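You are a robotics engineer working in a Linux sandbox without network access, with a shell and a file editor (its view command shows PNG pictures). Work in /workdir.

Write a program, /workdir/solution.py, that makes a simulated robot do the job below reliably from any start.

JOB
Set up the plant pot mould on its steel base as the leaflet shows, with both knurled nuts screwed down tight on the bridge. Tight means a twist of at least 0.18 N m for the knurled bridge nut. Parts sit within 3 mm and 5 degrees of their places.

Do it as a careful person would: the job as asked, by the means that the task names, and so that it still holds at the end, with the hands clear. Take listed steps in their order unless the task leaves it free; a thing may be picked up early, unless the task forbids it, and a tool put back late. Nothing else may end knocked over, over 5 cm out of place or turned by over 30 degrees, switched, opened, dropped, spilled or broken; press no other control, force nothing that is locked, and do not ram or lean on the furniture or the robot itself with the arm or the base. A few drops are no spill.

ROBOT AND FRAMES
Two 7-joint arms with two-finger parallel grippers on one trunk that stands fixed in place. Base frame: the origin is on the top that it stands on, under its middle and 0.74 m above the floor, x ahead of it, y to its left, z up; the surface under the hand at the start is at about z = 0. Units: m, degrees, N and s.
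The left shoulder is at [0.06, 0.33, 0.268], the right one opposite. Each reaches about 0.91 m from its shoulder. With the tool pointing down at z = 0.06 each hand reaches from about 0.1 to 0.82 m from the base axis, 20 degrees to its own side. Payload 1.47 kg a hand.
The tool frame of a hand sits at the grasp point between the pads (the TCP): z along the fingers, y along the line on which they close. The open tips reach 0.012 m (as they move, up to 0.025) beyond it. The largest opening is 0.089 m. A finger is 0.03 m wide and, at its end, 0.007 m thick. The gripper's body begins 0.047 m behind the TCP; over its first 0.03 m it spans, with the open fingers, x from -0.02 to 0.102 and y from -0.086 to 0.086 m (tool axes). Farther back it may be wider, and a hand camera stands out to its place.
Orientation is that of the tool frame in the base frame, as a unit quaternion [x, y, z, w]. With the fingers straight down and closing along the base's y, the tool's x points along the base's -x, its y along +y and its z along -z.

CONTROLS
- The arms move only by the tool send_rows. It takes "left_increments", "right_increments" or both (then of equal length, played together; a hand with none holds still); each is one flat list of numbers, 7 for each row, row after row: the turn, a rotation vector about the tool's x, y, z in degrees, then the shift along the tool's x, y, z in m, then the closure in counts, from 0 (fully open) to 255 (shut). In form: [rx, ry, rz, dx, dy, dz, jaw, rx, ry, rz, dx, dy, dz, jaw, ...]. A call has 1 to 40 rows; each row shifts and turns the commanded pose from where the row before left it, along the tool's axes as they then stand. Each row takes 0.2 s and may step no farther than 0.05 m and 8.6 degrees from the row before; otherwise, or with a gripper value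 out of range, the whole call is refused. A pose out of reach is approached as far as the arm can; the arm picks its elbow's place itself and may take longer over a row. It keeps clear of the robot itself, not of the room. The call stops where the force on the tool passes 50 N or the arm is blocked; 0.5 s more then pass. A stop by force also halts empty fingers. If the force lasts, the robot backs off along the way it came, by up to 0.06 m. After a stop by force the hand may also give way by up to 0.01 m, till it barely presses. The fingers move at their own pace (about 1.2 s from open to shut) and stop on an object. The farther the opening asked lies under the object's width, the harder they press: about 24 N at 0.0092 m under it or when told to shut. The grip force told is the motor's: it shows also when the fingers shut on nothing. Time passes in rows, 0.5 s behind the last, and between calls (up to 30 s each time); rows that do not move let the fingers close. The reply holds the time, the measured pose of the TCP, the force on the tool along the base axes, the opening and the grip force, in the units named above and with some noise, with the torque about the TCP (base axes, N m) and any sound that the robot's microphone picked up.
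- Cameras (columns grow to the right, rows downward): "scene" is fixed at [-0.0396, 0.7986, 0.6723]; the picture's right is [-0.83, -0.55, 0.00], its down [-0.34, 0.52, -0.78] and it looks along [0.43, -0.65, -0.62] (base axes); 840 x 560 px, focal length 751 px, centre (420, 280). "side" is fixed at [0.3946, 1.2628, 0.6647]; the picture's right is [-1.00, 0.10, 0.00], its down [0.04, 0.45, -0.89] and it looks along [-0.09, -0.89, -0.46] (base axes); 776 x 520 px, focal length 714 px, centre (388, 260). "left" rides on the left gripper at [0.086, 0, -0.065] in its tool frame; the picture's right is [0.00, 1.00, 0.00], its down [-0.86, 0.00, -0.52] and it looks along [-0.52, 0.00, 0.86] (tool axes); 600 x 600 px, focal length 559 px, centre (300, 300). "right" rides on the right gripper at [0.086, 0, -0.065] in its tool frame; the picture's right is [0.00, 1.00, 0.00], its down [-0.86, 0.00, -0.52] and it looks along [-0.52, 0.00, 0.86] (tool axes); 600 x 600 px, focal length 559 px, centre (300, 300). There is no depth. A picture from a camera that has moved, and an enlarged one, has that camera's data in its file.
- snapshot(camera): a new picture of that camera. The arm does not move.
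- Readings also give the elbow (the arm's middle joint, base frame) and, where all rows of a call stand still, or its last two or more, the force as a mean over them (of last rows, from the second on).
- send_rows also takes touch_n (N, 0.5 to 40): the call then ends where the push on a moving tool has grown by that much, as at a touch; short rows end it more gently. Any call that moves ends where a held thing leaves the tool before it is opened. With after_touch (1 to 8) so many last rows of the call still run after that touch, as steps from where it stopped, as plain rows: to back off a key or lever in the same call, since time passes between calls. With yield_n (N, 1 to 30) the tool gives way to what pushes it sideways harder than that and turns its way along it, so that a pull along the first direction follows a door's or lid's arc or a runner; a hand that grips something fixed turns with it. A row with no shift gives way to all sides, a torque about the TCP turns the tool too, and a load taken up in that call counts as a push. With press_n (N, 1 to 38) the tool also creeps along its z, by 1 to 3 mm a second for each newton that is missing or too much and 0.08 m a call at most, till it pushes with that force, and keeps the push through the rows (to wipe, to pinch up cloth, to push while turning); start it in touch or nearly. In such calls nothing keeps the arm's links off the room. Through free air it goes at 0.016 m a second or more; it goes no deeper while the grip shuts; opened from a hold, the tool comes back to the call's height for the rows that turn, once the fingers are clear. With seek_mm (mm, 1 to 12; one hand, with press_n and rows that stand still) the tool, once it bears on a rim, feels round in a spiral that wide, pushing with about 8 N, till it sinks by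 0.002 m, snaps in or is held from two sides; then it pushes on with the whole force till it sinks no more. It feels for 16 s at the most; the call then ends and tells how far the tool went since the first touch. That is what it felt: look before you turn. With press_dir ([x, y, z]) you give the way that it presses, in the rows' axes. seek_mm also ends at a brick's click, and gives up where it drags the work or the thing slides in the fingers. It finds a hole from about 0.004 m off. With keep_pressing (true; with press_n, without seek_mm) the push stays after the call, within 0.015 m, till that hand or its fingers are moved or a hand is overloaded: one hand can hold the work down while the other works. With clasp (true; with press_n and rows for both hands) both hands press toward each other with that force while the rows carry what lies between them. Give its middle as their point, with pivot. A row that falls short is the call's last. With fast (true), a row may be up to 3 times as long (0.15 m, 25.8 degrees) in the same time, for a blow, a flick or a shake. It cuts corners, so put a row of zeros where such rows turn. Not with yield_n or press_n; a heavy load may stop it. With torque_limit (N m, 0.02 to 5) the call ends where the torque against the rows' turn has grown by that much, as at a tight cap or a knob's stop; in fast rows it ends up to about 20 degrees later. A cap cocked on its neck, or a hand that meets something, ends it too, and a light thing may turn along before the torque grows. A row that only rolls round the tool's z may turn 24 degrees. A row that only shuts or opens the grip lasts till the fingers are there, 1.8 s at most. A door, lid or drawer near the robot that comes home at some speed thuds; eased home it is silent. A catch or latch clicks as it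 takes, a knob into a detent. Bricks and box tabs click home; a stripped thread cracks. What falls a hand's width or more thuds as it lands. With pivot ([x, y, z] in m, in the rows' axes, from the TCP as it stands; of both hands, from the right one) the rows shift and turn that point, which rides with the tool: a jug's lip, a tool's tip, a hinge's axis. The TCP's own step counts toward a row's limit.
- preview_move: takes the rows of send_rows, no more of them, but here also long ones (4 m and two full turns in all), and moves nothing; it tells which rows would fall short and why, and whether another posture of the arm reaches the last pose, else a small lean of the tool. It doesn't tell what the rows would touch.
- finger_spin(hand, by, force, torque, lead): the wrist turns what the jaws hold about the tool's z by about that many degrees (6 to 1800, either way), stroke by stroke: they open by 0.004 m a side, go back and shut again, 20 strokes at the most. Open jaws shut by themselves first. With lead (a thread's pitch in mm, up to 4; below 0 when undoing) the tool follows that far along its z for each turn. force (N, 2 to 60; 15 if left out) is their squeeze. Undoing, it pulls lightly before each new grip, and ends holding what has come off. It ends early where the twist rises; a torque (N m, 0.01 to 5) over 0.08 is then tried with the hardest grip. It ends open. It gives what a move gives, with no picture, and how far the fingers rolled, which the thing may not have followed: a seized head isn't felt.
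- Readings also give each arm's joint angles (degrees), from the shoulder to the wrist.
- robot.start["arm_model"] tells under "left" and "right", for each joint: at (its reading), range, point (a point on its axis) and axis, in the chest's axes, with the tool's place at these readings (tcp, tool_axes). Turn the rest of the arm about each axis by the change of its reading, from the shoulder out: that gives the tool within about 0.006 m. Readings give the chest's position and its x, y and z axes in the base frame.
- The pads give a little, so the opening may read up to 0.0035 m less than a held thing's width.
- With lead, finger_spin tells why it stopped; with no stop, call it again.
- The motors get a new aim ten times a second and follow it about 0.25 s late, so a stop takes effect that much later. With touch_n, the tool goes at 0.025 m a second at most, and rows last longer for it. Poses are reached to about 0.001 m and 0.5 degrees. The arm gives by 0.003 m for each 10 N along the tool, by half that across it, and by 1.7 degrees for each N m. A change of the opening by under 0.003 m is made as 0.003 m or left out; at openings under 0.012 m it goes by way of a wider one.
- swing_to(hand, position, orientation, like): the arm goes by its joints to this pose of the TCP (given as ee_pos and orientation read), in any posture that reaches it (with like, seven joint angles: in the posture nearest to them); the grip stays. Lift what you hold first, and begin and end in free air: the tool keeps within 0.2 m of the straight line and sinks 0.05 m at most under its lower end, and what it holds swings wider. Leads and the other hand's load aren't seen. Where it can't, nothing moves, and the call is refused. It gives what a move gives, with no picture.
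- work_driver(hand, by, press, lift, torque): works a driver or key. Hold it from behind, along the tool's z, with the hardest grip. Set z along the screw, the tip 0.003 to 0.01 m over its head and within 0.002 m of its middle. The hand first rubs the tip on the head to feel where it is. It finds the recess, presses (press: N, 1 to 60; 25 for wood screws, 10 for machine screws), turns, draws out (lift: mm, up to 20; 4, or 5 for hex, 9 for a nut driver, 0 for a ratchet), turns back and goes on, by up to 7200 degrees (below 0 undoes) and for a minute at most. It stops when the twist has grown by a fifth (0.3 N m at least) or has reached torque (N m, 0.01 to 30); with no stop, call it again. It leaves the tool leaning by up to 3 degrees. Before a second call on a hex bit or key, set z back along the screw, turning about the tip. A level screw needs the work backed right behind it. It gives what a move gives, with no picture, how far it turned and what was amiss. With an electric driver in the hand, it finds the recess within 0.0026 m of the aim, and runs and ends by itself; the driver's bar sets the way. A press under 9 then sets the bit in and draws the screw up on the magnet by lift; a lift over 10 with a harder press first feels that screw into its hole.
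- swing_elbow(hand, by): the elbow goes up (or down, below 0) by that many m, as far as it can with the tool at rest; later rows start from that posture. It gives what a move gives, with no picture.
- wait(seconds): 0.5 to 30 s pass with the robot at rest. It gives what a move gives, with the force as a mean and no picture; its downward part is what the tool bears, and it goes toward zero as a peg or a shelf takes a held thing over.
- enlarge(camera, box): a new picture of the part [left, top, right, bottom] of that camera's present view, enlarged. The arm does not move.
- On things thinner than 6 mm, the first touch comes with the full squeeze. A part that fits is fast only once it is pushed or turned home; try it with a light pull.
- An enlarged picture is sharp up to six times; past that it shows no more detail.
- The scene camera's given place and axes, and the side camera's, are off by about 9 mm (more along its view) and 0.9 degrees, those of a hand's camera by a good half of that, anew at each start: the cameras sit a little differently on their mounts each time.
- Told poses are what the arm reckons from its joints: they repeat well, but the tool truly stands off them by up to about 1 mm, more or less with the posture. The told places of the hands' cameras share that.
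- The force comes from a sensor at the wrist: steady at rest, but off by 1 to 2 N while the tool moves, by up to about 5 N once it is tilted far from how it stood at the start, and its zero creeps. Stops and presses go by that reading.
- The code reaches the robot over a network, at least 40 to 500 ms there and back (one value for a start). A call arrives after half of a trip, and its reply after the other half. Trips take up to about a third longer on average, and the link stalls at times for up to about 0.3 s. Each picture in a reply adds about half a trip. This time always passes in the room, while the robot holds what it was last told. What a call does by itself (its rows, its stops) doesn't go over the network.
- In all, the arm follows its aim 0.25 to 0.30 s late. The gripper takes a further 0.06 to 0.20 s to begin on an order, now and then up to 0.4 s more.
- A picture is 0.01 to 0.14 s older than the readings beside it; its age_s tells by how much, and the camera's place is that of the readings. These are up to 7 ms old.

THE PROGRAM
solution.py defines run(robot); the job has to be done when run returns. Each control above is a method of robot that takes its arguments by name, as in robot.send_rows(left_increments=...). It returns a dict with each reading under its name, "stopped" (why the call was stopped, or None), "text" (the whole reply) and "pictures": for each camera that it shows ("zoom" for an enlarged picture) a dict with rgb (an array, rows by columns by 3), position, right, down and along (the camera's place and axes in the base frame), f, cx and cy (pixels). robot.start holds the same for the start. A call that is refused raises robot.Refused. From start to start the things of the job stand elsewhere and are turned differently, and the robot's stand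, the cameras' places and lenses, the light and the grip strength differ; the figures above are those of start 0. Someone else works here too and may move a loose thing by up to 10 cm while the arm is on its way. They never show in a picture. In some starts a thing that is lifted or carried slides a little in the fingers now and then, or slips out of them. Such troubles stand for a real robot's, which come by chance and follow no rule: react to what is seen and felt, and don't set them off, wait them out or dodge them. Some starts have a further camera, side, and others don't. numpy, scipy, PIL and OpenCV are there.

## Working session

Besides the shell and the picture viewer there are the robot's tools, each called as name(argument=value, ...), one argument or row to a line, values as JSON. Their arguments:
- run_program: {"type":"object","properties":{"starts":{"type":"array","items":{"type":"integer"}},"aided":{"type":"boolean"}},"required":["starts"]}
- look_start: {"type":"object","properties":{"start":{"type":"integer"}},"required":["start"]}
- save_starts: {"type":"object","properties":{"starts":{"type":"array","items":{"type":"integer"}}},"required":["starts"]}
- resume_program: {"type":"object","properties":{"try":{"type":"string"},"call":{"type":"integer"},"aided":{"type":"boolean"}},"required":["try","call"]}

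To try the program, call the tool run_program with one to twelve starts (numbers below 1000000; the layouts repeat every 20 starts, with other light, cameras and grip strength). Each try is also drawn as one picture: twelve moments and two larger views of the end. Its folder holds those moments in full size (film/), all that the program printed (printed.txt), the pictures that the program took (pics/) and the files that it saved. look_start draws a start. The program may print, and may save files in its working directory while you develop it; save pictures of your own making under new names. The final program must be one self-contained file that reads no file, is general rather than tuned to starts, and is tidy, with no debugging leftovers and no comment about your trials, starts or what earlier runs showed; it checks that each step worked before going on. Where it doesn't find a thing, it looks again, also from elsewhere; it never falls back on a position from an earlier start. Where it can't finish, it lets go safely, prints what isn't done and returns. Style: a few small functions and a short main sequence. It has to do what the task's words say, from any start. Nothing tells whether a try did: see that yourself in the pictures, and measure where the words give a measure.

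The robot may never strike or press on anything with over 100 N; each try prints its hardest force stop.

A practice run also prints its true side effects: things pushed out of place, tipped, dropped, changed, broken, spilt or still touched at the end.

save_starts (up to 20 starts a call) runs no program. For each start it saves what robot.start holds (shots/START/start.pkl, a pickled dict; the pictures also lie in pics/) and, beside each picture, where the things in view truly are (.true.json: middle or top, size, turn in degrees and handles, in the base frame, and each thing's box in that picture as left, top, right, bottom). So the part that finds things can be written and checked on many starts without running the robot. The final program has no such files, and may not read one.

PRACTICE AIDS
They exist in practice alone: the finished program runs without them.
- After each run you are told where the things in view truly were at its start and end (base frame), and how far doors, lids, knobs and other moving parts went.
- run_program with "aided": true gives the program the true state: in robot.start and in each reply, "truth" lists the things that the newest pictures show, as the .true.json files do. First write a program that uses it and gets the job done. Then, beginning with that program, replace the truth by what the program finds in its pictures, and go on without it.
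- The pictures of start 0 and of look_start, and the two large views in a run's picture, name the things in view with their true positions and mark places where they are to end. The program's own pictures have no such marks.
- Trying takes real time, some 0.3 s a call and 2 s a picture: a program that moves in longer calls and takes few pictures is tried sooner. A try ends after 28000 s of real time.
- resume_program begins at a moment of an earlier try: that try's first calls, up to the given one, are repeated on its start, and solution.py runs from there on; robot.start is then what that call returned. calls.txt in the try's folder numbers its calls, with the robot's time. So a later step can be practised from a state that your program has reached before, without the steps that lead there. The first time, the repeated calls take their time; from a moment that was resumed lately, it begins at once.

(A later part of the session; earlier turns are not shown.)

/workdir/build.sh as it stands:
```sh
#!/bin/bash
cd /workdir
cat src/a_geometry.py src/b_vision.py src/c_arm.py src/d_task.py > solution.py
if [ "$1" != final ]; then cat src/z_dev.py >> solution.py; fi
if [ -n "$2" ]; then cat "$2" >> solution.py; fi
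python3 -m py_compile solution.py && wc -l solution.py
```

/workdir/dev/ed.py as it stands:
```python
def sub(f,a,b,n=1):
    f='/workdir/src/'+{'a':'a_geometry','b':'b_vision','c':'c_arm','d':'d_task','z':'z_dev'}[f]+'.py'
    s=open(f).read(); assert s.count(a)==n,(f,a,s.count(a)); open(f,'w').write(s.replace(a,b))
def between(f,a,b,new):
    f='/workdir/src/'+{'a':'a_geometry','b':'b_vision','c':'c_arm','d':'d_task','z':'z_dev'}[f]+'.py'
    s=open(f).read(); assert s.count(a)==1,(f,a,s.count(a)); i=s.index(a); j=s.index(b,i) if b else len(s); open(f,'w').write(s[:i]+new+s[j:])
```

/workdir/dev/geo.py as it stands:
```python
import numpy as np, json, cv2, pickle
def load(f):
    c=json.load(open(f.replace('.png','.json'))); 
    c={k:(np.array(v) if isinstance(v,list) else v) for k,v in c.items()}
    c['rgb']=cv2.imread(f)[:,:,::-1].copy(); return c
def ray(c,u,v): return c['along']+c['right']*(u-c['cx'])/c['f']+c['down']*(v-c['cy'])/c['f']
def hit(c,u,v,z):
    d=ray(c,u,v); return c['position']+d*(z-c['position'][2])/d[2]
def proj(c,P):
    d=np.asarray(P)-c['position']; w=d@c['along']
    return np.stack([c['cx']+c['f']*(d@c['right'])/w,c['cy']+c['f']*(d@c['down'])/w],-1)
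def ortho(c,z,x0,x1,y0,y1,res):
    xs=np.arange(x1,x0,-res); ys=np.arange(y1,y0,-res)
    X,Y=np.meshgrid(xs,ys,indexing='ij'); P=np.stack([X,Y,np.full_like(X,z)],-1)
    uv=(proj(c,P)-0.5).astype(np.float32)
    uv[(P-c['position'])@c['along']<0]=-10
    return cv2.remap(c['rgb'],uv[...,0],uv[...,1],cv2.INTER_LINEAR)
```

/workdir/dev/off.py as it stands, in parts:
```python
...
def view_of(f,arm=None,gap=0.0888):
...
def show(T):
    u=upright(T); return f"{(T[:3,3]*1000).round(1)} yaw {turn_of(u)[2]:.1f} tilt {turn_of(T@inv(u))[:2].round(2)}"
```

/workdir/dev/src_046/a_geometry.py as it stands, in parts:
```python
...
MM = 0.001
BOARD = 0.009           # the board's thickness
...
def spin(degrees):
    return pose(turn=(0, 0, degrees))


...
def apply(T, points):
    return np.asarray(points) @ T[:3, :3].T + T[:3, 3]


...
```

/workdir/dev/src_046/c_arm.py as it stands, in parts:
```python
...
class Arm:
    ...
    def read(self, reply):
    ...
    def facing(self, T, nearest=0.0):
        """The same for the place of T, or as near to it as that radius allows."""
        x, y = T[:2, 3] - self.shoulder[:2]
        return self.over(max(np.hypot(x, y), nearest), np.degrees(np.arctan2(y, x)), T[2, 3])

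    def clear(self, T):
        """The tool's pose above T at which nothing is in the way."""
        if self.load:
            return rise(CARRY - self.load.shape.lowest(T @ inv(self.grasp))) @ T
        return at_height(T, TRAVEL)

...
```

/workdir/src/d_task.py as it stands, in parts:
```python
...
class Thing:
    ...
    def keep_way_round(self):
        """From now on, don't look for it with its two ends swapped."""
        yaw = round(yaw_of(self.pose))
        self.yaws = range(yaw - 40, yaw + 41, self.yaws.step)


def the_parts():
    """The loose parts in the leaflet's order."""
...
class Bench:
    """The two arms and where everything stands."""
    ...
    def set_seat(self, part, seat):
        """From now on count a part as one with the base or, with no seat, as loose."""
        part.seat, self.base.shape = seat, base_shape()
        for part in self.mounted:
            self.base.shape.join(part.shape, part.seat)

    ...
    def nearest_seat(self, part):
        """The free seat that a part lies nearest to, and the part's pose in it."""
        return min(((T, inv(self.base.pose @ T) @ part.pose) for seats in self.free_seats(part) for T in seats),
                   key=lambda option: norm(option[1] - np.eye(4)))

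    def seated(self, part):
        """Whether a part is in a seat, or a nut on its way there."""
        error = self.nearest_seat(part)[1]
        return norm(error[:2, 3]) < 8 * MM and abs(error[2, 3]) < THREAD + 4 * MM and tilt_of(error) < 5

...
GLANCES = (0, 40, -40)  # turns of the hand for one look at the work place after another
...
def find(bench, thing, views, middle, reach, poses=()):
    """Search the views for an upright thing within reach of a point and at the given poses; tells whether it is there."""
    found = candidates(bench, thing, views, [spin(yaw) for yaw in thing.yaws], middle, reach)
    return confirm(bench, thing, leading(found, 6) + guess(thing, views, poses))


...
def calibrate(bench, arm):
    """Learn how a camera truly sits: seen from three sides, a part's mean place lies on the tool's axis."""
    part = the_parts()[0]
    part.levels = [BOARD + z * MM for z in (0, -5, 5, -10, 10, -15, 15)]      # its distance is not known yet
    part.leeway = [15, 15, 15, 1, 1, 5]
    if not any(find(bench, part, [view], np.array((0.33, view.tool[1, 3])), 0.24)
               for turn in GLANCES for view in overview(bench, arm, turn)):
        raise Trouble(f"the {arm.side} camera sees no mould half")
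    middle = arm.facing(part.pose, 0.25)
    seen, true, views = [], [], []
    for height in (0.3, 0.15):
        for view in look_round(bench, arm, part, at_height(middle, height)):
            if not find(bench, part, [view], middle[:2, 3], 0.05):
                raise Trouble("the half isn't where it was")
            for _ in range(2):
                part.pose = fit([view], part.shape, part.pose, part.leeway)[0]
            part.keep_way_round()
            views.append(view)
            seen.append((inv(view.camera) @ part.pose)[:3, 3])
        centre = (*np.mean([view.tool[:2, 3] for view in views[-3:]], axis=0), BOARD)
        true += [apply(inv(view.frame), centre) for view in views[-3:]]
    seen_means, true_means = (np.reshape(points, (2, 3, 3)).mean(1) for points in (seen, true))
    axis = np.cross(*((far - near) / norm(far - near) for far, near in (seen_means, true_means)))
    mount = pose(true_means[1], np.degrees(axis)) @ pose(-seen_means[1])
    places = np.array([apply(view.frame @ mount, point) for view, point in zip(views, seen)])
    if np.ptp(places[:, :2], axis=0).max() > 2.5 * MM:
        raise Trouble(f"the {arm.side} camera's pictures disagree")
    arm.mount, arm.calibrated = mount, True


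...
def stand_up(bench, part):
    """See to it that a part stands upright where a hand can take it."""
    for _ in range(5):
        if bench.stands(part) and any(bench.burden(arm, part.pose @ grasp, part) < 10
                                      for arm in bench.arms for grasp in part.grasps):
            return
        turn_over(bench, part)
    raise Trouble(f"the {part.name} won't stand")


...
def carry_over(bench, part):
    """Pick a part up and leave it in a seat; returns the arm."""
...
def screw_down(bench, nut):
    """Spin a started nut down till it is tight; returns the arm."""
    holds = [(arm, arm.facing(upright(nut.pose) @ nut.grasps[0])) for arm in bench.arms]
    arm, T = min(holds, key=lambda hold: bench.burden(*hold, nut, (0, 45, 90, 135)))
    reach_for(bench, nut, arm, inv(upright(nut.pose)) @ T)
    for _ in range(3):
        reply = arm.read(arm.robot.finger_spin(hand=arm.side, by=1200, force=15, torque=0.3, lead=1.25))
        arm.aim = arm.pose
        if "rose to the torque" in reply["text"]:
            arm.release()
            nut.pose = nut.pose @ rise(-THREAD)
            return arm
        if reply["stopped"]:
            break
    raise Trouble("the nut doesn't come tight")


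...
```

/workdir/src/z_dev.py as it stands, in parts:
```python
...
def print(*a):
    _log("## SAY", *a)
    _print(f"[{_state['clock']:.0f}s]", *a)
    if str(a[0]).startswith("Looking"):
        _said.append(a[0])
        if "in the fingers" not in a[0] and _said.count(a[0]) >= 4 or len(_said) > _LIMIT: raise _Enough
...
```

```bash
cd /workdir/dev; python3 - <<'EOF'
from ed import *
sub('d', '''    middle = arm.facing(part.pose, 0.25)
''', '''    middle = arm.facing(part.pose, 0.25) @ spin(GLANCES[len(bench.setbacks) % 3] / 2)
''')
sub('d', '''            if not find(bench, part, [view], middle[:2, 3], 0.05):
''', '''            if not find(bench, part, [view], apply(part.pose, part.middle)[:2], 0.07):
''')
sub('d', '''    for _ in range(3):
        reply = arm.read(''', '''    for _ in range(5):
        reply = arm.read(''')
EOF
cat > t43.py <<'EOF'
from off import *
st=pickle.load(open('/workdir/shots/0/start.pkl','rb'))
class R: start=st
b=Bench(R)
import sys
for run in ['049_start46','049_start39','049_start54','049_start65']:
    part = the_parts()[0]
    part.levels = [BOARD + z * MM for z in (0, -5, 5, -10, 10, -15, 15)]
    part.leeway = [15, 15, 15, 1, 1, 5]
    for n in (1,2,3):
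        v=view_of(f'/workdir/runs/{run}/v00{n}.pkl'); t0=time.time()
        ok=find(b,part,[v],*((np.array((0.33,v.tool[1,3])),0.24) if n==1 else (apply(part.pose, part.middle)[:2], 0.07)))
        if n>1: part.keep_way_round()
        print(run,n,ok,show(part.pose),f'{time.time()-t0:.1f}')
EOF
python3 t43.py; cd ..; ./build.sh dev
```

```text
049_start46 1 True [268.  310.8   7.2] yaw -70.3 tilt [ 0.07 -0.18] 1.0
049_start46 2 True [250.3 300.8   9.2] yaw -70.4 tilt [0.23 0.26] 1.2
049_start46 3 True [268.8 309.1   8.9] yaw -70.3 tilt [ 0.07 -0.31] 0.7
049_start39 1 True [260.4 296.4   5.4] yaw -69.9 tilt [0.   0.36] 1.2
049_start39 2 True [263.7 299.3   5. ] yaw -69.8 tilt [-0.4   0.02] 1.2
049_start39 3 True [260.1 297.2   5. ] yaw -69.8 tilt [-0.03  0.45] 0.4
049_start54 1 True [264.1 300.2  19. ] yaw -70.1 tilt [0.09 0.19] 1.3
049_start54 2 True [260.2 303.5  19.4] yaw -70.1 tilt [-0.1   0.16] 1.2
049_start54 3 True [264.7 300.   19.3] yaw -70.1 tilt [0.11 0.2 ] 0.4
049_start65 1 True [265.  306.2  11.1] yaw -71.0 tilt [-0.11  0.11] 1.2
049_start65 2 True [256.7 305.8  10.7] yaw -70.9 tilt [ 0.   -0.16] 1.1
049_start65 3 True [267.  303.3   8.9] yaw -71.0 tilt [-0.18  0.21] 0.5
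1450 solution.py
```

run_program(
  starts=[45,46,50,51,52,53,56,57,59,60,61,62],
)

```text
start 45: the program ran to its end; ended at 988 s after 367 calls; force stops 0; side effects: none; picture: runs/050_start45/film.png
truly, at the start (base frame, m): steel mould base middle [0.217, 0.148, 0.063], turned 80.0 degrees; silicone mould half middle [0.279, 0.306, 0.037], turned -70.0 degrees; silicone mould half middle [0.279, -0.074, 0.037], turned 75.0 degrees; clamping collar middle [0.409, 0.421, 0.017], turned -80.0 degrees; pot core middle [0.343, -0.223, 0.05], turned 28.0 degrees; core bridge middle [0.429, 0.116, 0.025], turned -90.0 degrees; knurled bridge nut middle [0.345, -0.019, 0.016], turned 61.0 degrees; knurled bridge nut middle [0.46, -0.113, 0.016], turned 38.0 degrees; pot mould work board middle [0.339, 0.116, 0.01], turned -90.0 degrees; pot mould leaflet middle [0.626, 0.094, 0.133], turned -90.0 degrees
truly, at the end (base frame, m): steel mould base middle [0.216, 0.142, 0.063], turned 80.0 degrees; silicone mould half middle [0.234, 0.138, 0.047], turned -100.0 degrees; silicone mould half middle [0.198, 0.145, 0.047], turned 80.0 degrees; clamping collar middle [0.216, 0.142, 0.061], turned 80.0 degrees; pot core middle [0.216, 0.141, 0.072], turned 75.0 degrees; core bridge middle [0.217, 0.141, 0.103], turned -100.0 degrees; knurled bridge nut middle [0.203, 0.068, 0.116], turned 86.0 degrees; knurled bridge nut middle [0.229, 0.215, 0.116], turned 99.0 degrees; pot mould leaflet middle [0.626, 0.094, 0.133], turned -90.0 degrees; pot mould work board middle [0.339, 0.116, 0.01], turned -90.0 degrees
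[459s] Looking again: the bridge isn't in the fingers.
[987s] The mould is set up.

start 46: the program ran to its end; ended at 1502 s after 550 calls; force stops 0; side effects: none; picture: runs/050_start46/film.png
truly, at the start (base frame, m): steel mould base middle [0.211, 0.139, 0.063], turned -137.0 degrees; silicone mould half middle [0.279, 0.306, 0.037], turned -70.0 degrees; silicone mould half middle [0.279, -0.074, 0.037], turned 75.0 degrees; clamping collar middle [0.37, 0.422, 0.017], turned -15.0 degrees; pot core middle [0.505, -0.149, 0.05], turned 15.0 degrees; core bridge middle [0.429, 0.116, 0.025], turned -90.0 degrees; knurled bridge nut middle [0.49, -0.039, 0.016], turned -164.0 degrees; knurled bridge nut middle [0.426, -0.185, 0.016], turned -91.0 degrees; pot mould work board middle [0.339, 0.116, 0.01], turned -90.0 degrees; pot mould leaflet middle [0.638, 0.154, 0.133], turned -90.0 degrees
truly, at the end (base frame, m): steel mould base middle [0.211, 0.122, 0.063], turned -136.0 degrees; silicone mould half middle [0.224, 0.108, 0.047], turned -136.0 degrees; silicone mould half middle [0.199, 0.135, 0.047], turned 44.0 degrees; clamping collar middle [0.212, 0.121, 0.061], turned -136.0 degrees; pot core middle [0.212, 0.122, 0.072], turned 63.0 degrees; core bridge middle [0.212, 0.122, 0.103], turned -136.0 degrees; knurled bridge nut middle [0.157, 0.07, 0.116], turned 158.0 degrees; knurled bridge nut middle [0.266, 0.174, 0.116], turned 28.0 degrees
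[720s] Looking again: the nut isn't in the fingers.
[826s] Looking again: the nut isn't in the fingers.
[933s] Looking again: the nut isn't in the fingers.
[1072s] Looking again: the nut isn't in the fingers.
[1502s] The mould is set up.

start 50: the program ran to its end; ended at 942 s after 335 calls; force stops 0; side effects: none; picture: runs/050_start50/film.png
truly, at the start (base frame, m): steel mould base middle [0.247, 0.052, 0.063], turned 4.0 degrees; silicone mould half middle [0.279, 0.306, 0.037], turned -70.0 degrees; silicone mould half middle [0.279, -0.074, 0.037], turned 75.0 degrees; clamping collar middle [0.432, 0.453, 0.017], turned 127.0 degrees; pot core middle [0.399, -0.128, 0.05], turned 49.0 degrees; core bridge middle [0.429, 0.116, 0.025], turned -90.0 degrees; knurled bridge nut middle [0.415, -0.017, 0.016], turned 14.0 degrees; knurled bridge nut middle [0.504, -0.19, 0.016], turned 136.0 degrees; pot mould work board middle [0.339, 0.116, 0.01], turned -90.0 degrees; pot mould leaflet middle [0.624, 0.116, 0.133], turned -90.0 degrees
truly, at the end (base frame, m): steel mould base middle [0.247, 0.052, 0.063], turned 3.0 degrees; silicone mould half middle [0.248, 0.034, 0.047], turned -176.0 degrees; silicone mould half middle [0.246, 0.07, 0.047], turned 4.0 degrees; clamping collar middle [0.247, 0.052, 0.061], turned -177.0 degrees; pot core middle [0.247, 0.052, 0.072], turned 78.0 degrees; core bridge middle [0.247, 0.052, 0.103], turned -177.0 degrees; knurled bridge nut middle [0.172, 0.048, 0.116], turned -53.0 degrees; knurled bridge nut middle [0.322, 0.056, 0.116], turned 38.0 degrees
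[391s] Looking again: the bridge isn't in the fingers.
[942s] The mould is set up.

start 51: the program ran to its end; ended at 850 s after 318 calls; force stops 0; side effects: none; picture: runs/050_start51/film.png
truly, at the start (base frame, m): steel mould base middle [0.218, 0.166, 0.063], turned 36.0 degrees; silicone mould half middle [0.28, 0.331, 0.037], turned -70.0 degrees; silicone mould half middle [0.282, -0.049, 0.037], turned 75.0 degrees; clamping collar middle [0.357, 0.446, 0.017], turned -90.0 degrees; pot core middle [0.33, -0.138, 0.05], turned -135.0 degrees; core bridge middle [0.431, 0.142, 0.025], turned -90.0 degrees; knurled bridge nut middle [0.448, -0.031, 0.016], turned -90.0 degrees; knurled bridge nut middle [0.507, -0.145, 0.016], turned 41.0 degrees; pot mould work board middle [0.341, 0.141, 0.01], turned -90.0 degrees; pot mould leaflet middle [0.627, 0.149, 0.133], turned -90.0 degrees
truly, at the end (base frame, m): steel mould base middle [0.218, 0.162, 0.063], turned 36.0 degrees; silicone mould half middle [0.229, 0.147, 0.047], turned -144.0 degrees; silicone mould half middle [0.208, 0.176, 0.047], turned 36.0 degrees; clamping collar middle [0.218, 0.161, 0.061], turned -144.0 degrees; pot core middle [0.218, 0.161, 0.072], turned -98.0 degrees; core bridge middle [0.218, 0.161, 0.103], turned -144.0 degrees; knurled bridge nut middle [0.279, 0.206, 0.116], turned -48.0 degrees; knurled bridge nut middle [0.158, 0.117, 0.116], turned 174.0 degrees; pot mould leaflet middle [0.627, 0.149, 0.133], turned -90.0 degrees; pot mould work board middle [0.341, 0.141, 0.01], turned -90.0 degrees
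[850s] The mould is set up.

start 52: the program ran to its end; ended at 938 s after 288 calls; force stops 0; side effects: none; picture: runs/050_start52/film.png
truly, at the start (base frame, m): steel mould base middle [0.249, 0.145, 0.063], turned 76.0 degrees; silicone mould half middle [0.279, 0.306, 0.037], turned -70.0 degrees; silicone mould half middle [0.279, -0.074, 0.037], turned 75.0 degrees; clamping collar middle [0.435, 0.425, 0.017], turned -14.0 degrees; pot core middle [0.47, -0.153, 0.05], turned -68.0 degrees; core bridge middle [0.429, 0.116, 0.025], turned -90.0 degrees; knurled bridge nut middle [0.374, -0.057, 0.016], turned 104.0 degrees; knurled bridge nut middle [0.397, -0.213, 0.016], turned -155.0 degrees; pot mould leaflet middle [0.629, 0.135, 0.133], turned -89.0 degrees; pot mould work board middle [0.339, 0.116, 0.01], turned -90.0 degrees
truly, at the end (base frame, m): steel mould base middle [0.249, 0.145, 0.063], turned 76.0 degrees; silicone mould half middle [0.266, 0.14, 0.047], turned -104.0 degrees; silicone mould half middle [0.231, 0.149, 0.047], turned 76.0 degrees; clamping collar middle [0.248, 0.144, 0.061], turned -104.0 degrees; pot core middle [0.248, 0.145, 0.072], turned -23.0 degrees; core bridge middle [0.249, 0.144, 0.103], turned -105.0 degrees; knurled bridge nut middle [0.23, 0.072, 0.116], turned 158.0 degrees; knurled bridge nut middle [0.268, 0.218, 0.116], turned -138.0 degrees; pot mould leaflet middle [0.629, 0.135, 0.133], turned -89.0 degrees; pot mould work board middle [0.339, 0.116, 0.01], turned -90.0 degrees
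[938s] The mould is set up.

start 53: the program ran to its end; ended at 942 s after 335 calls; force stops 0; side effects: none; picture: runs/050_start53/film.png
truly, at the start (base frame, m): steel mould base middle [0.241, 0.103, 0.063], turned -160.0 degrees; silicone mould half middle [0.278, 0.346, 0.037], turned -70.0 degrees; silicone mould half middle [0.279, -0.034, 0.037], turned 75.0 degrees; clamping collar middle [0.327, 0.485, 0.017], turned -26.0 degrees; pot core middle [0.336, -0.18, 0.05], turned -75.0 degrees; core bridge middle [0.429, 0.157, 0.025], turned -90.0 degrees; knurled bridge nut middle [0.383, 0.147, 0.016], turned 91.0 degrees; knurled bridge nut middle [0.426, -0.177, 0.016], turned -13.0 degrees; pot mould work board middle [0.339, 0.156, 0.01], turned -90.0 degrees; pot mould leaflet middle [0.624, 0.166, 0.133], turned -90.0 degrees
truly, at the end (base frame, m): steel mould base middle [0.241, 0.103, 0.063], turned -160.0 degrees; silicone mould half middle [0.235, 0.12, 0.047], turned 19.0 degrees; silicone mould half middle [0.247, 0.086, 0.047], turned -161.0 degrees; clamping collar middle [0.241, 0.103, 0.061], turned 19.0 degrees; pot core middle [0.242, 0.103, 0.072], turned -25.0 degrees; core bridge middle [0.242, 0.103, 0.103], turned 20.0 degrees; knurled bridge nut middle [0.312, 0.128, 0.116], turned -175.0 degrees; knurled bridge nut middle [0.17, 0.078, 0.116], turned 43.0 degrees; pot mould leaflet middle [0.624, 0.166, 0.133], turned -90.0 degrees; pot mould work board middle [0.339, 0.156, 0.01], turned -90.0 degrees
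[181s] Looking again: the half isn't in the fingers.
[942s] The mould is set up.

start 56: the program ran to its end; ended at 782 s after 290 calls; force stops 0; side effects: none; picture: runs/050_start56/film.png
truly, at the start (base frame, m): steel mould base middle [0.266, 0.172, 0.063], turned 166.0 degrees; silicone mould half middle [0.279, 0.306, 0.037], turned -70.0 degrees; silicone mould half middle [0.279, -0.074, 0.037], turned 75.0 degrees; clamping collar middle [0.358, 0.427, 0.017], turned 140.0 degrees; pot core middle [0.39, -0.215, 0.05], turned -79.0 degrees; core bridge middle [0.429, 0.116, 0.025], turned -90.0 degrees; knurled bridge nut middle [0.475, -0.038, 0.016], turned 9.0 degrees; knurled bridge nut middle [0.329, -0.181, 0.016], turned 126.0 degrees; pot mould leaflet middle [0.629, 0.113, 0.133], turned -88.0 degrees; pot mould work board middle [0.339, 0.116, 0.01], turned -90.0 degrees
truly, at the end (base frame, m): steel mould base middle [0.266, 0.172, 0.063], turned 166.0 degrees; silicone mould half middle [0.261, 0.154, 0.047], turned 165.0 degrees; silicone mould half middle [0.271, 0.189, 0.047], turned -14.0 degrees; clamping collar middle [0.266, 0.172, 0.061], turned 165.0 degrees; pot core middle [0.266, 0.172, 0.072], turned -33.0 degrees; core bridge middle [0.266, 0.172, 0.103], turned -14.0 degrees; knurled bridge nut middle [0.339, 0.154, 0.116], turned -99.0 degrees; knurled bridge nut middle [0.193, 0.191, 0.116], turned 72.0 degrees
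[782s] The mould is set up.

start 57: the program ran to its end; ended at 975 s after 313 calls; force stops 0; side effects: none; picture: runs/050_start57/film.png
truly, at the start (base frame, m): steel mould base middle [0.277, 0.048, 0.063], turned -4.0 degrees; silicone mould half middle [0.279, 0.306, 0.037], turned -70.0 degrees; silicone mould half middle [0.279, -0.074, 0.037], turned 75.0 degrees; clamping collar middle [0.421, 0.446, 0.017], turned 93.0 degrees; pot core middle [0.44, -0.209, 0.05], turned -9.0 degrees; core bridge middle [0.429, 0.116, 0.025], turned -90.0 degrees; knurled bridge nut middle [0.496, 0.244, 0.016], turned 110.0 degrees; knurled bridge nut middle [0.308, -0.216, 0.016], turned -104.0 degrees; pot mould work board middle [0.339, 0.116, 0.01], turned -90.0 degrees; pot mould leaflet middle [0.624, 0.116, 0.133], turned -90.0 degrees
truly, at the end (base frame, m): steel mould base middle [0.277, 0.048, 0.063], turned -4.0 degrees; silicone mould half middle [0.278, 0.065, 0.047], turned -3.0 degrees; silicone mould half middle [0.276, 0.029, 0.047], turned 177.0 degrees; clamping collar middle [0.277, 0.047, 0.061], turned -4.0 degrees; pot core middle [0.277, 0.047, 0.072], turned 17.0 degrees; core bridge middle [0.277, 0.047, 0.103], turned -4.0 degrees; knurled bridge nut middle [0.352, 0.043, 0.116], turned 144.0 degrees; knurled bridge nut middle [0.202, 0.052, 0.116], turned -73.0 degrees
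[205s] Looking again: the half isn't where it was.
[975s] The mould is set up.

start 59: the program ran to its end; ended at 1062 s after 419 calls; force stops 0; side effects: none; picture: runs/050_start59/film.png
truly, at the start (base frame, m): steel mould base middle [0.263, 0.12, 0.063], turned -171.0 degrees; silicone mould half middle [0.279, 0.306, 0.037], turned -70.0 degrees; silicone mould half middle [0.279, -0.074, 0.037], turned 75.0 degrees; clamping collar middle [0.378, 0.442, 0.017], turned -113.0 degrees; pot core middle [0.389, -0.232, 0.05], turned -169.0 degrees; core bridge middle [0.429, 0.116, 0.025], turned -90.0 degrees; knurled bridge nut middle [0.453, -0.031, 0.016], turned 125.0 degrees; knurled bridge nut middle [0.479, -0.16, 0.016], turned -22.0 degrees; pot mould work board middle [0.339, 0.116, 0.01], turned -90.0 degrees; pot mould leaflet middle [0.63, 0.102, 0.133], turned -91.0 degrees
truly, at the end (base frame, m): steel mould base middle [0.263, 0.12, 0.063], turned -171.0 degrees; silicone mould half middle [0.266, 0.102, 0.047], turned -171.0 degrees; silicone mould half middle [0.26, 0.138, 0.047], turned 9.0 degrees; clamping collar middle [0.263, 0.12, 0.061], turned -171.0 degrees; pot core middle [0.264, 0.121, 0.072], turned -163.0 degrees; core bridge middle [0.264, 0.121, 0.103], turned 9.0 degrees; knurled bridge nut middle [0.337, 0.132, 0.116], turned 111.0 degrees; knurled bridge nut middle [0.189, 0.108, 0.116], turned 97.0 degrees
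[193s] Looking again: the half isn't in the fingers.
[390s] Looking again: the core isn't in the fingers.
[590s] Looking again: the nut isn't in the fingers.
[1062s] The mould is set up.

start 60: the program ran to its end; ended at 864 s after 282 calls; force stops 0; side effects: none; picture: runs/050_start60/film.png
truly, at the start (base frame, m): steel mould base middle [0.275, 0.098, 0.063], turned 58.0 degrees; silicone mould half middle [0.279, 0.306, 0.037], turned -70.0 degrees; silicone mould half middle [0.279, -0.074, 0.037], turned 75.0 degrees; clamping collar middle [0.428, 0.457, 0.017], turned -61.0 degrees; pot core middle [0.311, -0.212, 0.05], turned 171.0 degrees; core bridge middle [0.429, 0.116, 0.025], turned -90.0 degrees; knurled bridge nut middle [0.435, -0.072, 0.016], turned -55.0 degrees; knurled bridge nut middle [0.406, -0.202, 0.016], turned -175.0 degrees; pot mould leaflet middle [0.624, 0.116, 0.133], turned -90.0 degrees; pot mould work board middle [0.339, 0.116, 0.01], turned -90.0 degrees
truly, at the end (base frame, m): steel mould base middle [0.275, 0.098, 0.063], turned 58.0 degrees; silicone mould half middle [0.291, 0.089, 0.047], turned -122.0 degrees; silicone mould half middle [0.26, 0.108, 0.047], turned 58.0 degrees; clamping collar middle [0.276, 0.098, 0.061], turned -122.0 degrees; pot core middle [0.276, 0.098, 0.072], turned -160.0 degrees; core bridge middle [0.275, 0.098, 0.103], turned -122.0 degrees; knurled bridge nut middle [0.315, 0.162, 0.116], turned -24.0 degrees; knurled bridge nut middle [0.236, 0.034, 0.116], turned -143.0 degrees
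[864s] The mould is set up.

start 61: the program ran to its end; ended at 1001 s after 340 calls; force stops 0; side effects: none; picture: runs/050_start61/film.png
truly, at the start (base frame, m): steel mould base middle [0.222, 0.116, 0.063], turned -123.0 degrees; silicone mould half middle [0.279, 0.306, 0.037], turned -70.0 degrees; silicone mould half middle [0.279, -0.074, 0.037], turned 75.0 degrees; clamping collar middle [0.421, 0.42, 0.017], turned -139.0 degrees; pot core middle [0.405, -0.199, 0.05], turned -169.0 degrees; core bridge middle [0.429, 0.116, 0.025], turned -90.0 degrees; knurled bridge nut middle [0.473, 0.222, 0.016], turned -13.0 degrees; knurled bridge nut middle [0.312, -0.142, 0.016], turned -43.0 degrees; pot mould leaflet middle [0.636, 0.185, 0.133], turned -90.0 degrees; pot mould work board middle [0.339, 0.116, 0.01], turned -90.0 degrees
truly, at the end (base frame, m): steel mould base middle [0.222, 0.116, 0.063], turned -123.0 degrees; silicone mould half middle [0.237, 0.107, 0.047], turned -123.0 degrees; silicone mould half middle [0.206, 0.126, 0.047], turned 57.0 degrees; clamping collar middle [0.221, 0.117, 0.061], turned 57.0 degrees; pot core middle [0.221, 0.116, 0.072], turned -141.0 degrees; core bridge middle [0.221, 0.116, 0.103], turned -123.0 degrees; knurled bridge nut middle [0.263, 0.179, 0.116], turned -7.0 degrees; knurled bridge nut middle [0.181, 0.054, 0.116], turned -77.0 degrees; pot mould leaflet middle [0.636, 0.185, 0.133], turned -90.0 degrees; pot mould work board middle [0.339, 0.116, 0.01], turned -90.0 degrees
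[504s] Looking again: the nut isn't in the fingers.
[1001s] The mould is set up.

start 62: the program ran to its end; ended at 803 s after 294 calls; force stops 0; side effects: none; picture: runs/050_start62/film.png
truly, at the start (base frame, m): steel mould base middle [0.205, 0.112, 0.061], turned 3.0 degrees; silicone mould half middle [0.279, 0.356, 0.037], turned -70.0 degrees; silicone mould half middle [0.279, -0.024, 0.037], turned 75.0 degrees; clamping collar middle [0.453, 0.455, 0.017], turned -102.0 degrees; pot core middle [0.42, -0.063, 0.05], turned -8.0 degrees; core bridge middle [0.429, 0.166, 0.025], turned -90.0 degrees; knurled bridge nut middle [0.477, 0.019, 0.016], turned 100.0 degrees; knurled bridge nut middle [0.492, -0.142, 0.016], turned 144.0 degrees; pot mould work board middle [0.339, 0.166, 0.01], turned -90.0 degrees; pot mould leaflet middle [0.629, 0.18, 0.133], turned -91.0 degrees
truly, at the end (base frame, m): steel mould base middle [0.205, 0.112, 0.061], turned 3.0 degrees; silicone mould half middle [0.206, 0.095, 0.046], turned -177.0 degrees; silicone mould half middle [0.204, 0.131, 0.046], turned 3.0 degrees; clamping collar middle [0.205, 0.113, 0.06], turned -177.0 degrees; pot core middle [0.205, 0.112, 0.07], turned 25.0 degrees; core bridge middle [0.205, 0.113, 0.102], turned 3.0 degrees; knurled bridge nut middle [0.129, 0.108, 0.114], turned 174.0 degrees; knurled bridge nut middle [0.279, 0.116, 0.116], turned 126.0 degrees
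[803s] The mould is set up.
```

```bash
cd /workdir; cp -r src dev/src_050; for d in runs/049_* runs/050_*; do echo $d $(grep -c "rose to the torque" $d/log.txt) $(grep "fingers rolled" $d/log.txt | sed "s/.*fingers rolled: \([0-9.]*\).*/\1/" | tr '\n' ' ') rss $(grep rss $d/log.txt | tail -1 | awk '{print $NF}'); done; du -sh runs; df -h . | tail -1
```

```text
runs/049_start39 2 1050.0 698.0 123.0 1100.0 647.0 492.0 rss 252
runs/049_start40 2 1050.0 756.0 1100.0 669.0 rss 254
runs/049_start46 0 rss 161
runs/049_start48 2 1050.0 643.0 1060.0 633.0 rss 252
runs/049_start49 2 1050.0 700.0 1.0 1050.0 644.0 rss 307
runs/049_start54 2 1050.0 722.0 690.0 540.0 540.0 36.0 rss 322
runs/049_start55 2 1060.0 655.0 1110.0 593.0 rss 312
runs/049_start58 2 1060.0 634.0 690.0 660.0 364.0 rss 252
runs/049_start65 2 1050.0 696.0 1080.0 679.0 323.0 rss 252
runs/049_start71 2 1050.0 670.0 1080.0 624.0 rss 254
runs/050_start45 2 1050.0 644.0 1080.0 624.0 rss 304
runs/050_start46 2 1050.0 654.0 1110.0 592.0 rss 328
runs/050_start50 2 1060.0 746.0 1060.0 736.0 rss 313
runs/050_start51 2 1050.0 668.0 1080.0 623.0 rss 253
runs/050_start52 2 1050.0 669.0 1080.0 678.0 301.0 rss 254
runs/050_start53 2 1100.0 639.0 1050.0 856.0 324.0 rss 341
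runs/050_start56 2 1060.0 746.0 1100.0 669.0 rss 259
runs/050_start57 2 1050.0 652.0 1050.0 642.0 rss 255
runs/050_start59 2 1110.0 614.0 1100.0 593.0 rss 316
runs/050_start60 2 1050.0 654.0 1100.0 593.0 rss 253
runs/050_start61 2 1100.0 592.0 1060.0 617.0 rss 308
runs/050_start62 2 1050.0 699.0 1.0 1060.0 647.0 rss 253
7.3G	runs
/dev/vda        252G  8.9G   73G  11% /
```

View /workdir/runs/049_start58/film.png

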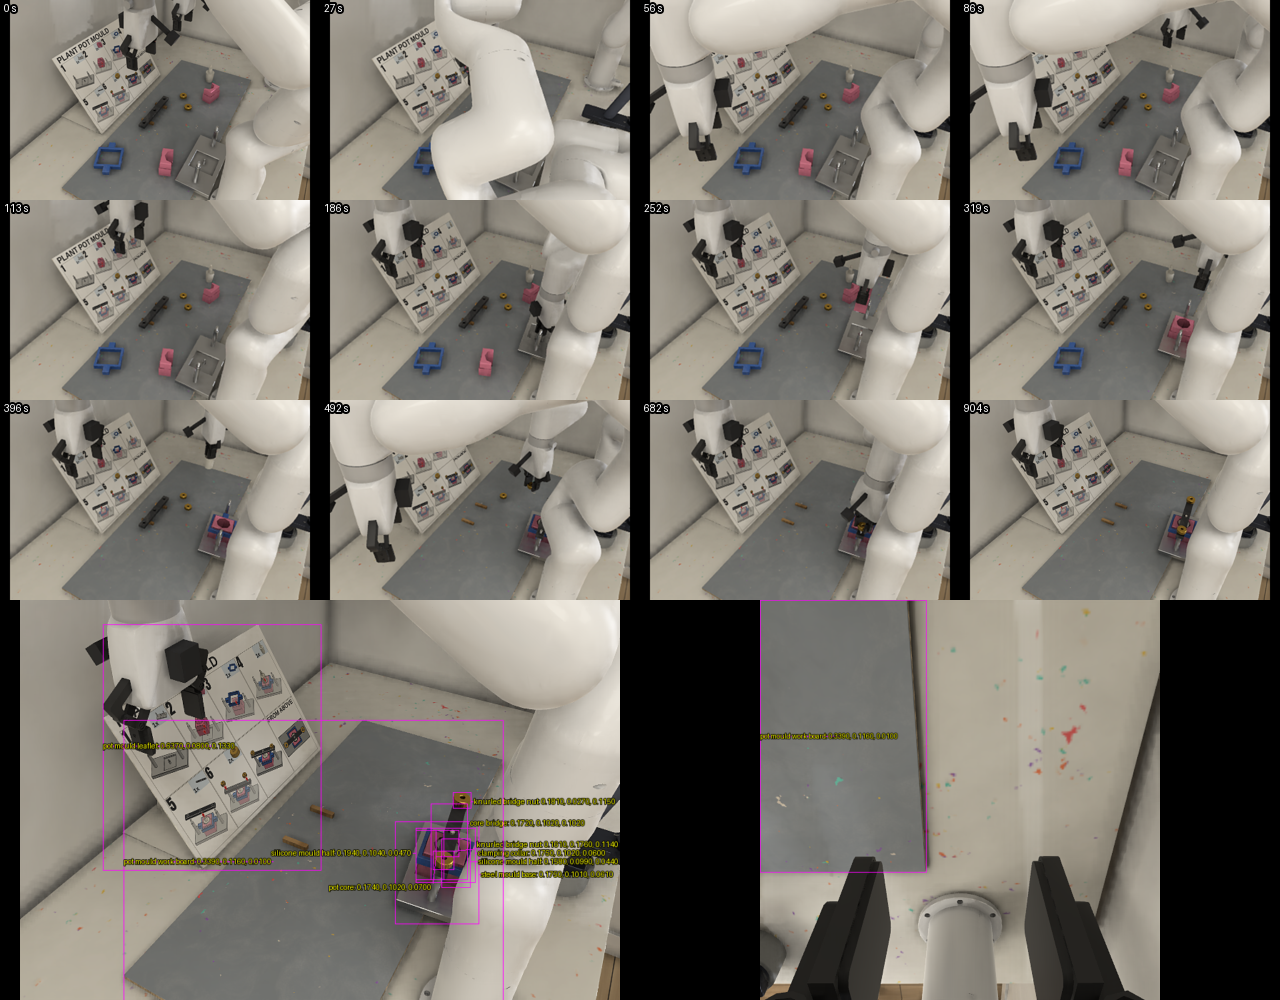

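```bash
cd /workdir; cat dev/drop2.py; echo ------; cat dev/drop.py; echo -----; cat dev/slips.py | head -40; for d in runs/04[7-9]_* runs/050_*; do grep -B1 "isn't in the fingers" $d/log.txt | grep " at \[" | sed "s|^|$d |" | cut -c1-120; done
```

```text
# dev: drop parts on purpose over the mould
_rng = np.random.default_rng(int(_time.time() * 1e6) % 2 ** 31)
_DROPS = {"half": 1, "collar": 1, "core": 1, "bridge": 1, "nut": 1}
_ins = insert
def insert(bench, arm, nudge):
    part = arm.load
    burden, seat = bench.best_seat(arm, part, arm.grasp)
    if burden < np.inf:
        part.drops = getattr(part, "drops", 0) + 1
        if part.drops <= _DROPS[part.name]:
            a, r = _rng.uniform(0, 6.28), _rng.uniform(0, 0.03)
            bench.go_to(arm, pose((r * np.cos(a), r * np.sin(a), 0)) @ bench.base.pose @ seat @ pose(np.array(WAY_IN[part.name][0]) * MM) @ arm.grasp)
            _log("## DROP", part.name, _f(arm.pose @ DOWN), r)
            arm.load, part.pose = None, None
            arm.set_gap(min(WIDEST, arm.gap + 0.02))
            arm.aim = arm.pose
            raise Trouble(f"dev: the {part.name} isn't in the fingers")
    return _ins(bench, arm, nudge)
_LIMIT = 16
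------


# dev: drop parts on purpose during their first lifts
_rng = np.random.default_rng(int(_time.time() * 1e6) % 2 ** 31)
_DROPS = {"half": 1, "collar": 1, "core": 3, "bridge": 2, "nut": 2}
_ins = insert
def insert(bench, arm, nudge):
    part = arm.load
    part.drops = getattr(part, "drops", 0) + 1
    if part.drops <= _DROPS[part.name] and arm.pose[2, 3] < 0.12:
        lean = _rng.choice([0, 10, 30])
        a, b = _rng.uniform(0, 6.28, 2)
        arm.move(rise(_rng.uniform(0.07, 0.13)) @ arm.aim @ pose(turn=(lean * np.cos(a) * 0.5, lean * np.sin(a), 0)))
        _log("## DROP", part.name, _f(arm.pose @ DOWN))
        arm.load, part.pose, arm.closure = None, None, round(255 * (1 - min(1, (arm.gap + 0.02) / WIDEST)))
        arm.send([3 * np.cos(b), 3 * np.sin(b), 0, 0.012 * np.cos(a), 0.012 * np.sin(a), 0, arm.closure] * 3)
        arm.aim = arm.pose
        raise Trouble(f"dev: the {part.name} isn't in the fingers")
    return _ins(bench, arm, nudge)
_mount = mount
def mount(bench, part):
    if part.name != "nut": return _mount(bench, part)
    if not bench.seated(part): carry_over(bench, part)
    number, seat, error = bench.nearest_seat(part)
    bench.base.shape.join(part.shape, seat @ rise(0.005)); bench.loose.remove(part); del bench.seats[part.name][number]
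_LIMIT = 24
-----
import glob,re
for f in sorted(glob.glob('/workdir/runs/*/log.txt')):
    L=open(f).read().splitlines()
    take=None; drop=False
    for i,l in enumerate(L):
        if '## take' in l: take=i; drop=False
        if '## DROP' in l: drop=True
        if 'the held thing left the tool' in l and take is not None and not drop:
            t=lambda s: float(re.match(r'\[(\d+)s',s).group(1))
            first=next(x for x in L[take:] if ' at [' in x)
            p=lambda s: re.search(r'at \[([^\]]*)\]',s).group(1)
            n=sum(' at [' in x for x in L[take:i])
            print(f.split('/')[3], L[take].split('## take')[1][:22], 'dt',t(l)-t(first),'calls',n, '|',p(first),'->',p(l), re.findall(r'stopped in row \d+',l), 'thud' in l)
runs/047_start30 [202s 232r]   left at [280.3 306.2 241.4] yaw -160.5 tilt [ 0.15 -0.21] F [0. 0. 0.] gap 47.6 J [5, -54
runs/047_start30 [477s 480r]   right at [ 399.4 -127.2  257.2] yaw -149.7 tilt [-0.44 -0.12] F [-0.2 -0.4  0.1] gap 13.9
runs/047_start30 [877s 840r]   right at [457.5 -96.2 213.3] yaw -119.0 tilt [ 0.41 -0.02] F [ 0.  -0.1  0.3] gap 13.9 J 
runs/047_start32 [197s 227r]   left at [279.8 307.2 217.3] yaw -160.0 tilt [-0.19 -0.27] F [ 0.  -0.2 -0.1] gap 24.8 J [
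runs/048_start20 [472s 792r]   right at [ 405.8 -201.2  153.8] yaw -149.7 tilt [0.11 0.03] F [ 0.   0.2 -0.2] gap 14.0 J
runs/048_start20 [594s 915r]   right at [ 405.8 -202.3  163.5] yaw -149.6 tilt [-0.22 -0.06] F [-0.3  0.2 -0.3] gap 14.0
runs/048_start20 [927s 1233r]   right at [434.1 -72.1 211.6] yaw -149.6 tilt [ 0.2 -0.3] F [-0.6  0.3 -0.1] gap 14.0 J [
runs/048_start20 [1050s 1340r]   right at [435.6 -72.5 153.9] yaw -149.6 tilt [0.08 0.14] F [-0.6  0.5 -0.3] gap 14.0 J 
runs/048_start29 [256s 587r]   left at [281.2 306.5 242.1] yaw -159.6 tilt [0.11 0.02] F [-0.1  0.1 -0.1] gap 14.0 J [6,
runs/048_start34 [898s 1230r]   right at [425.7  76.7 211.3] yaw -50.9 tilt [-0.45 -0.67] F [ 0.2 -0.8  0.1] gap 14.1 J 
runs/048_start45 [651s 997r]   right at [204.3  64.1 211.2] yaw -99.8 tilt [ 0.36 -0.6 ] F [ 0.9  0.1 -0.6] gap 14.1 J [
runs/048_start47 [345s 658r]   left at [294.  340.6 149.3] yaw 131.7 tilt [ 0.36 -0.04] F [ 0.2 -1.2  0.3] gap 40.7 J [-
runs/049_start49 [390s 440r]   left at [429.1 404.2 193.1] yaw -172.1 tilt [0.33 0.14] F [-0.2 -0.7 -0.1] gap 57.6 J [-1
runs/049_start54 [387s 424r]   right at [ 363.7 -182.   257.2] yaw -143.7 tilt [0.44 0.51] F [ 0.9 -0.2  0. ] gap 13.9 J
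runs/049_start54 [492s 527r]   right at [ 365.5 -221.9  208.7] yaw -160.1 tilt [0.32 0.17] F [ 1.  -0.3 -0.4] gap 13.9 J
runs/049_start55 [621s 709r]   right at [ 368.3 -168.4  153.5] yaw -150.5 tilt [ 0.03 -0.11] F [-0.4 -0.7  1. ] gap 14.1
runs/050_start45 [459s 716r]   right at [428.3 114.8 184.6] yaw -89.7 tilt [ 0.16 -0.32] F [ 0.7  0.3 -0.1] gap 14.1 J [
runs/050_start46 [720s 1117r]   right at [398.1 -16.2 211.3] yaw -130.2 tilt [-0.1   0.21] F [-0.5  0.1 -0.3] gap 14.0 J
runs/050_start46 [826s 1262r]   right at [369.1  35.7 211.7] yaw -156.0 tilt [-0.25  0.06] F [-0.5 -0.1 -0.4] gap 14.0 J
runs/050_start46 [933s 1419r]   left at [381.6  -0.2 190.8] yaw 119.8 tilt [-0.16 -0.04] F [-0.6  0.  -0.6] gap 14.0 J [
runs/050_start46 [1072s 1565r]   right at [373.3 -12.4 215.6] yaw -109.4 tilt [ 1.04 11.84] F [-0.6 -0.5 -0.7] gap 14.0 
runs/050_start50 [391s 648r]   left at [425.3 113.6 212.7] yaw 92.7 tilt [-0.16 -0.  ] F [0.1 0.3 0.2] gap 14.1 J [27, -
runs/050_start53 [181s 344r]   left at [300.9 222.4 241.8] yaw 155.0 tilt [0.21 0.42] F [0.7 0.2 0.1] gap 48.8 J [17, -4
runs/050_start59 [193s 381r]   left at [266.5  97.  135.3] yaw 99.2 tilt [0. 0.] F [-0.2 -0.2  0. ] gap 51.2 J [45, -24,
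runs/050_start59 [390s 647r]   right at [ 388.8 -231.6  256.9] yaw -150.2 tilt [ 0.36 -0.02] F [ 0.2 -0.1 -0.5] gap 14.1
runs/050_start59 [590s 901r]   right at [ 478.7 -159.3  172.8] yaw -150.3 tilt [-0.33 -0.09] F [ 0.1 -0.1 -0.9] gap 14.1
runs/050_start61 [504s 775r]   right at [ 311.7 -141.2  157.8] yaw -150.0 tilt [-0.16 -0.28] F [ 0.1  0.  -0.2] gap 14.0
```

```bash
cd /workdir; cat >> dev/drop2.py <<'EOF'
_mount = mount
def mount(bench, part):
    if part.name != "nut": return _mount(bench, part)
    if not bench.seated(part): carry_over(bench, part)
    bench.set_seat(part, bench.nearest_seat(part)[0]); bench.setbacks.clear()
EOF
./build.sh dev dev/drop2.py
```

```text
1476 solution.py
```

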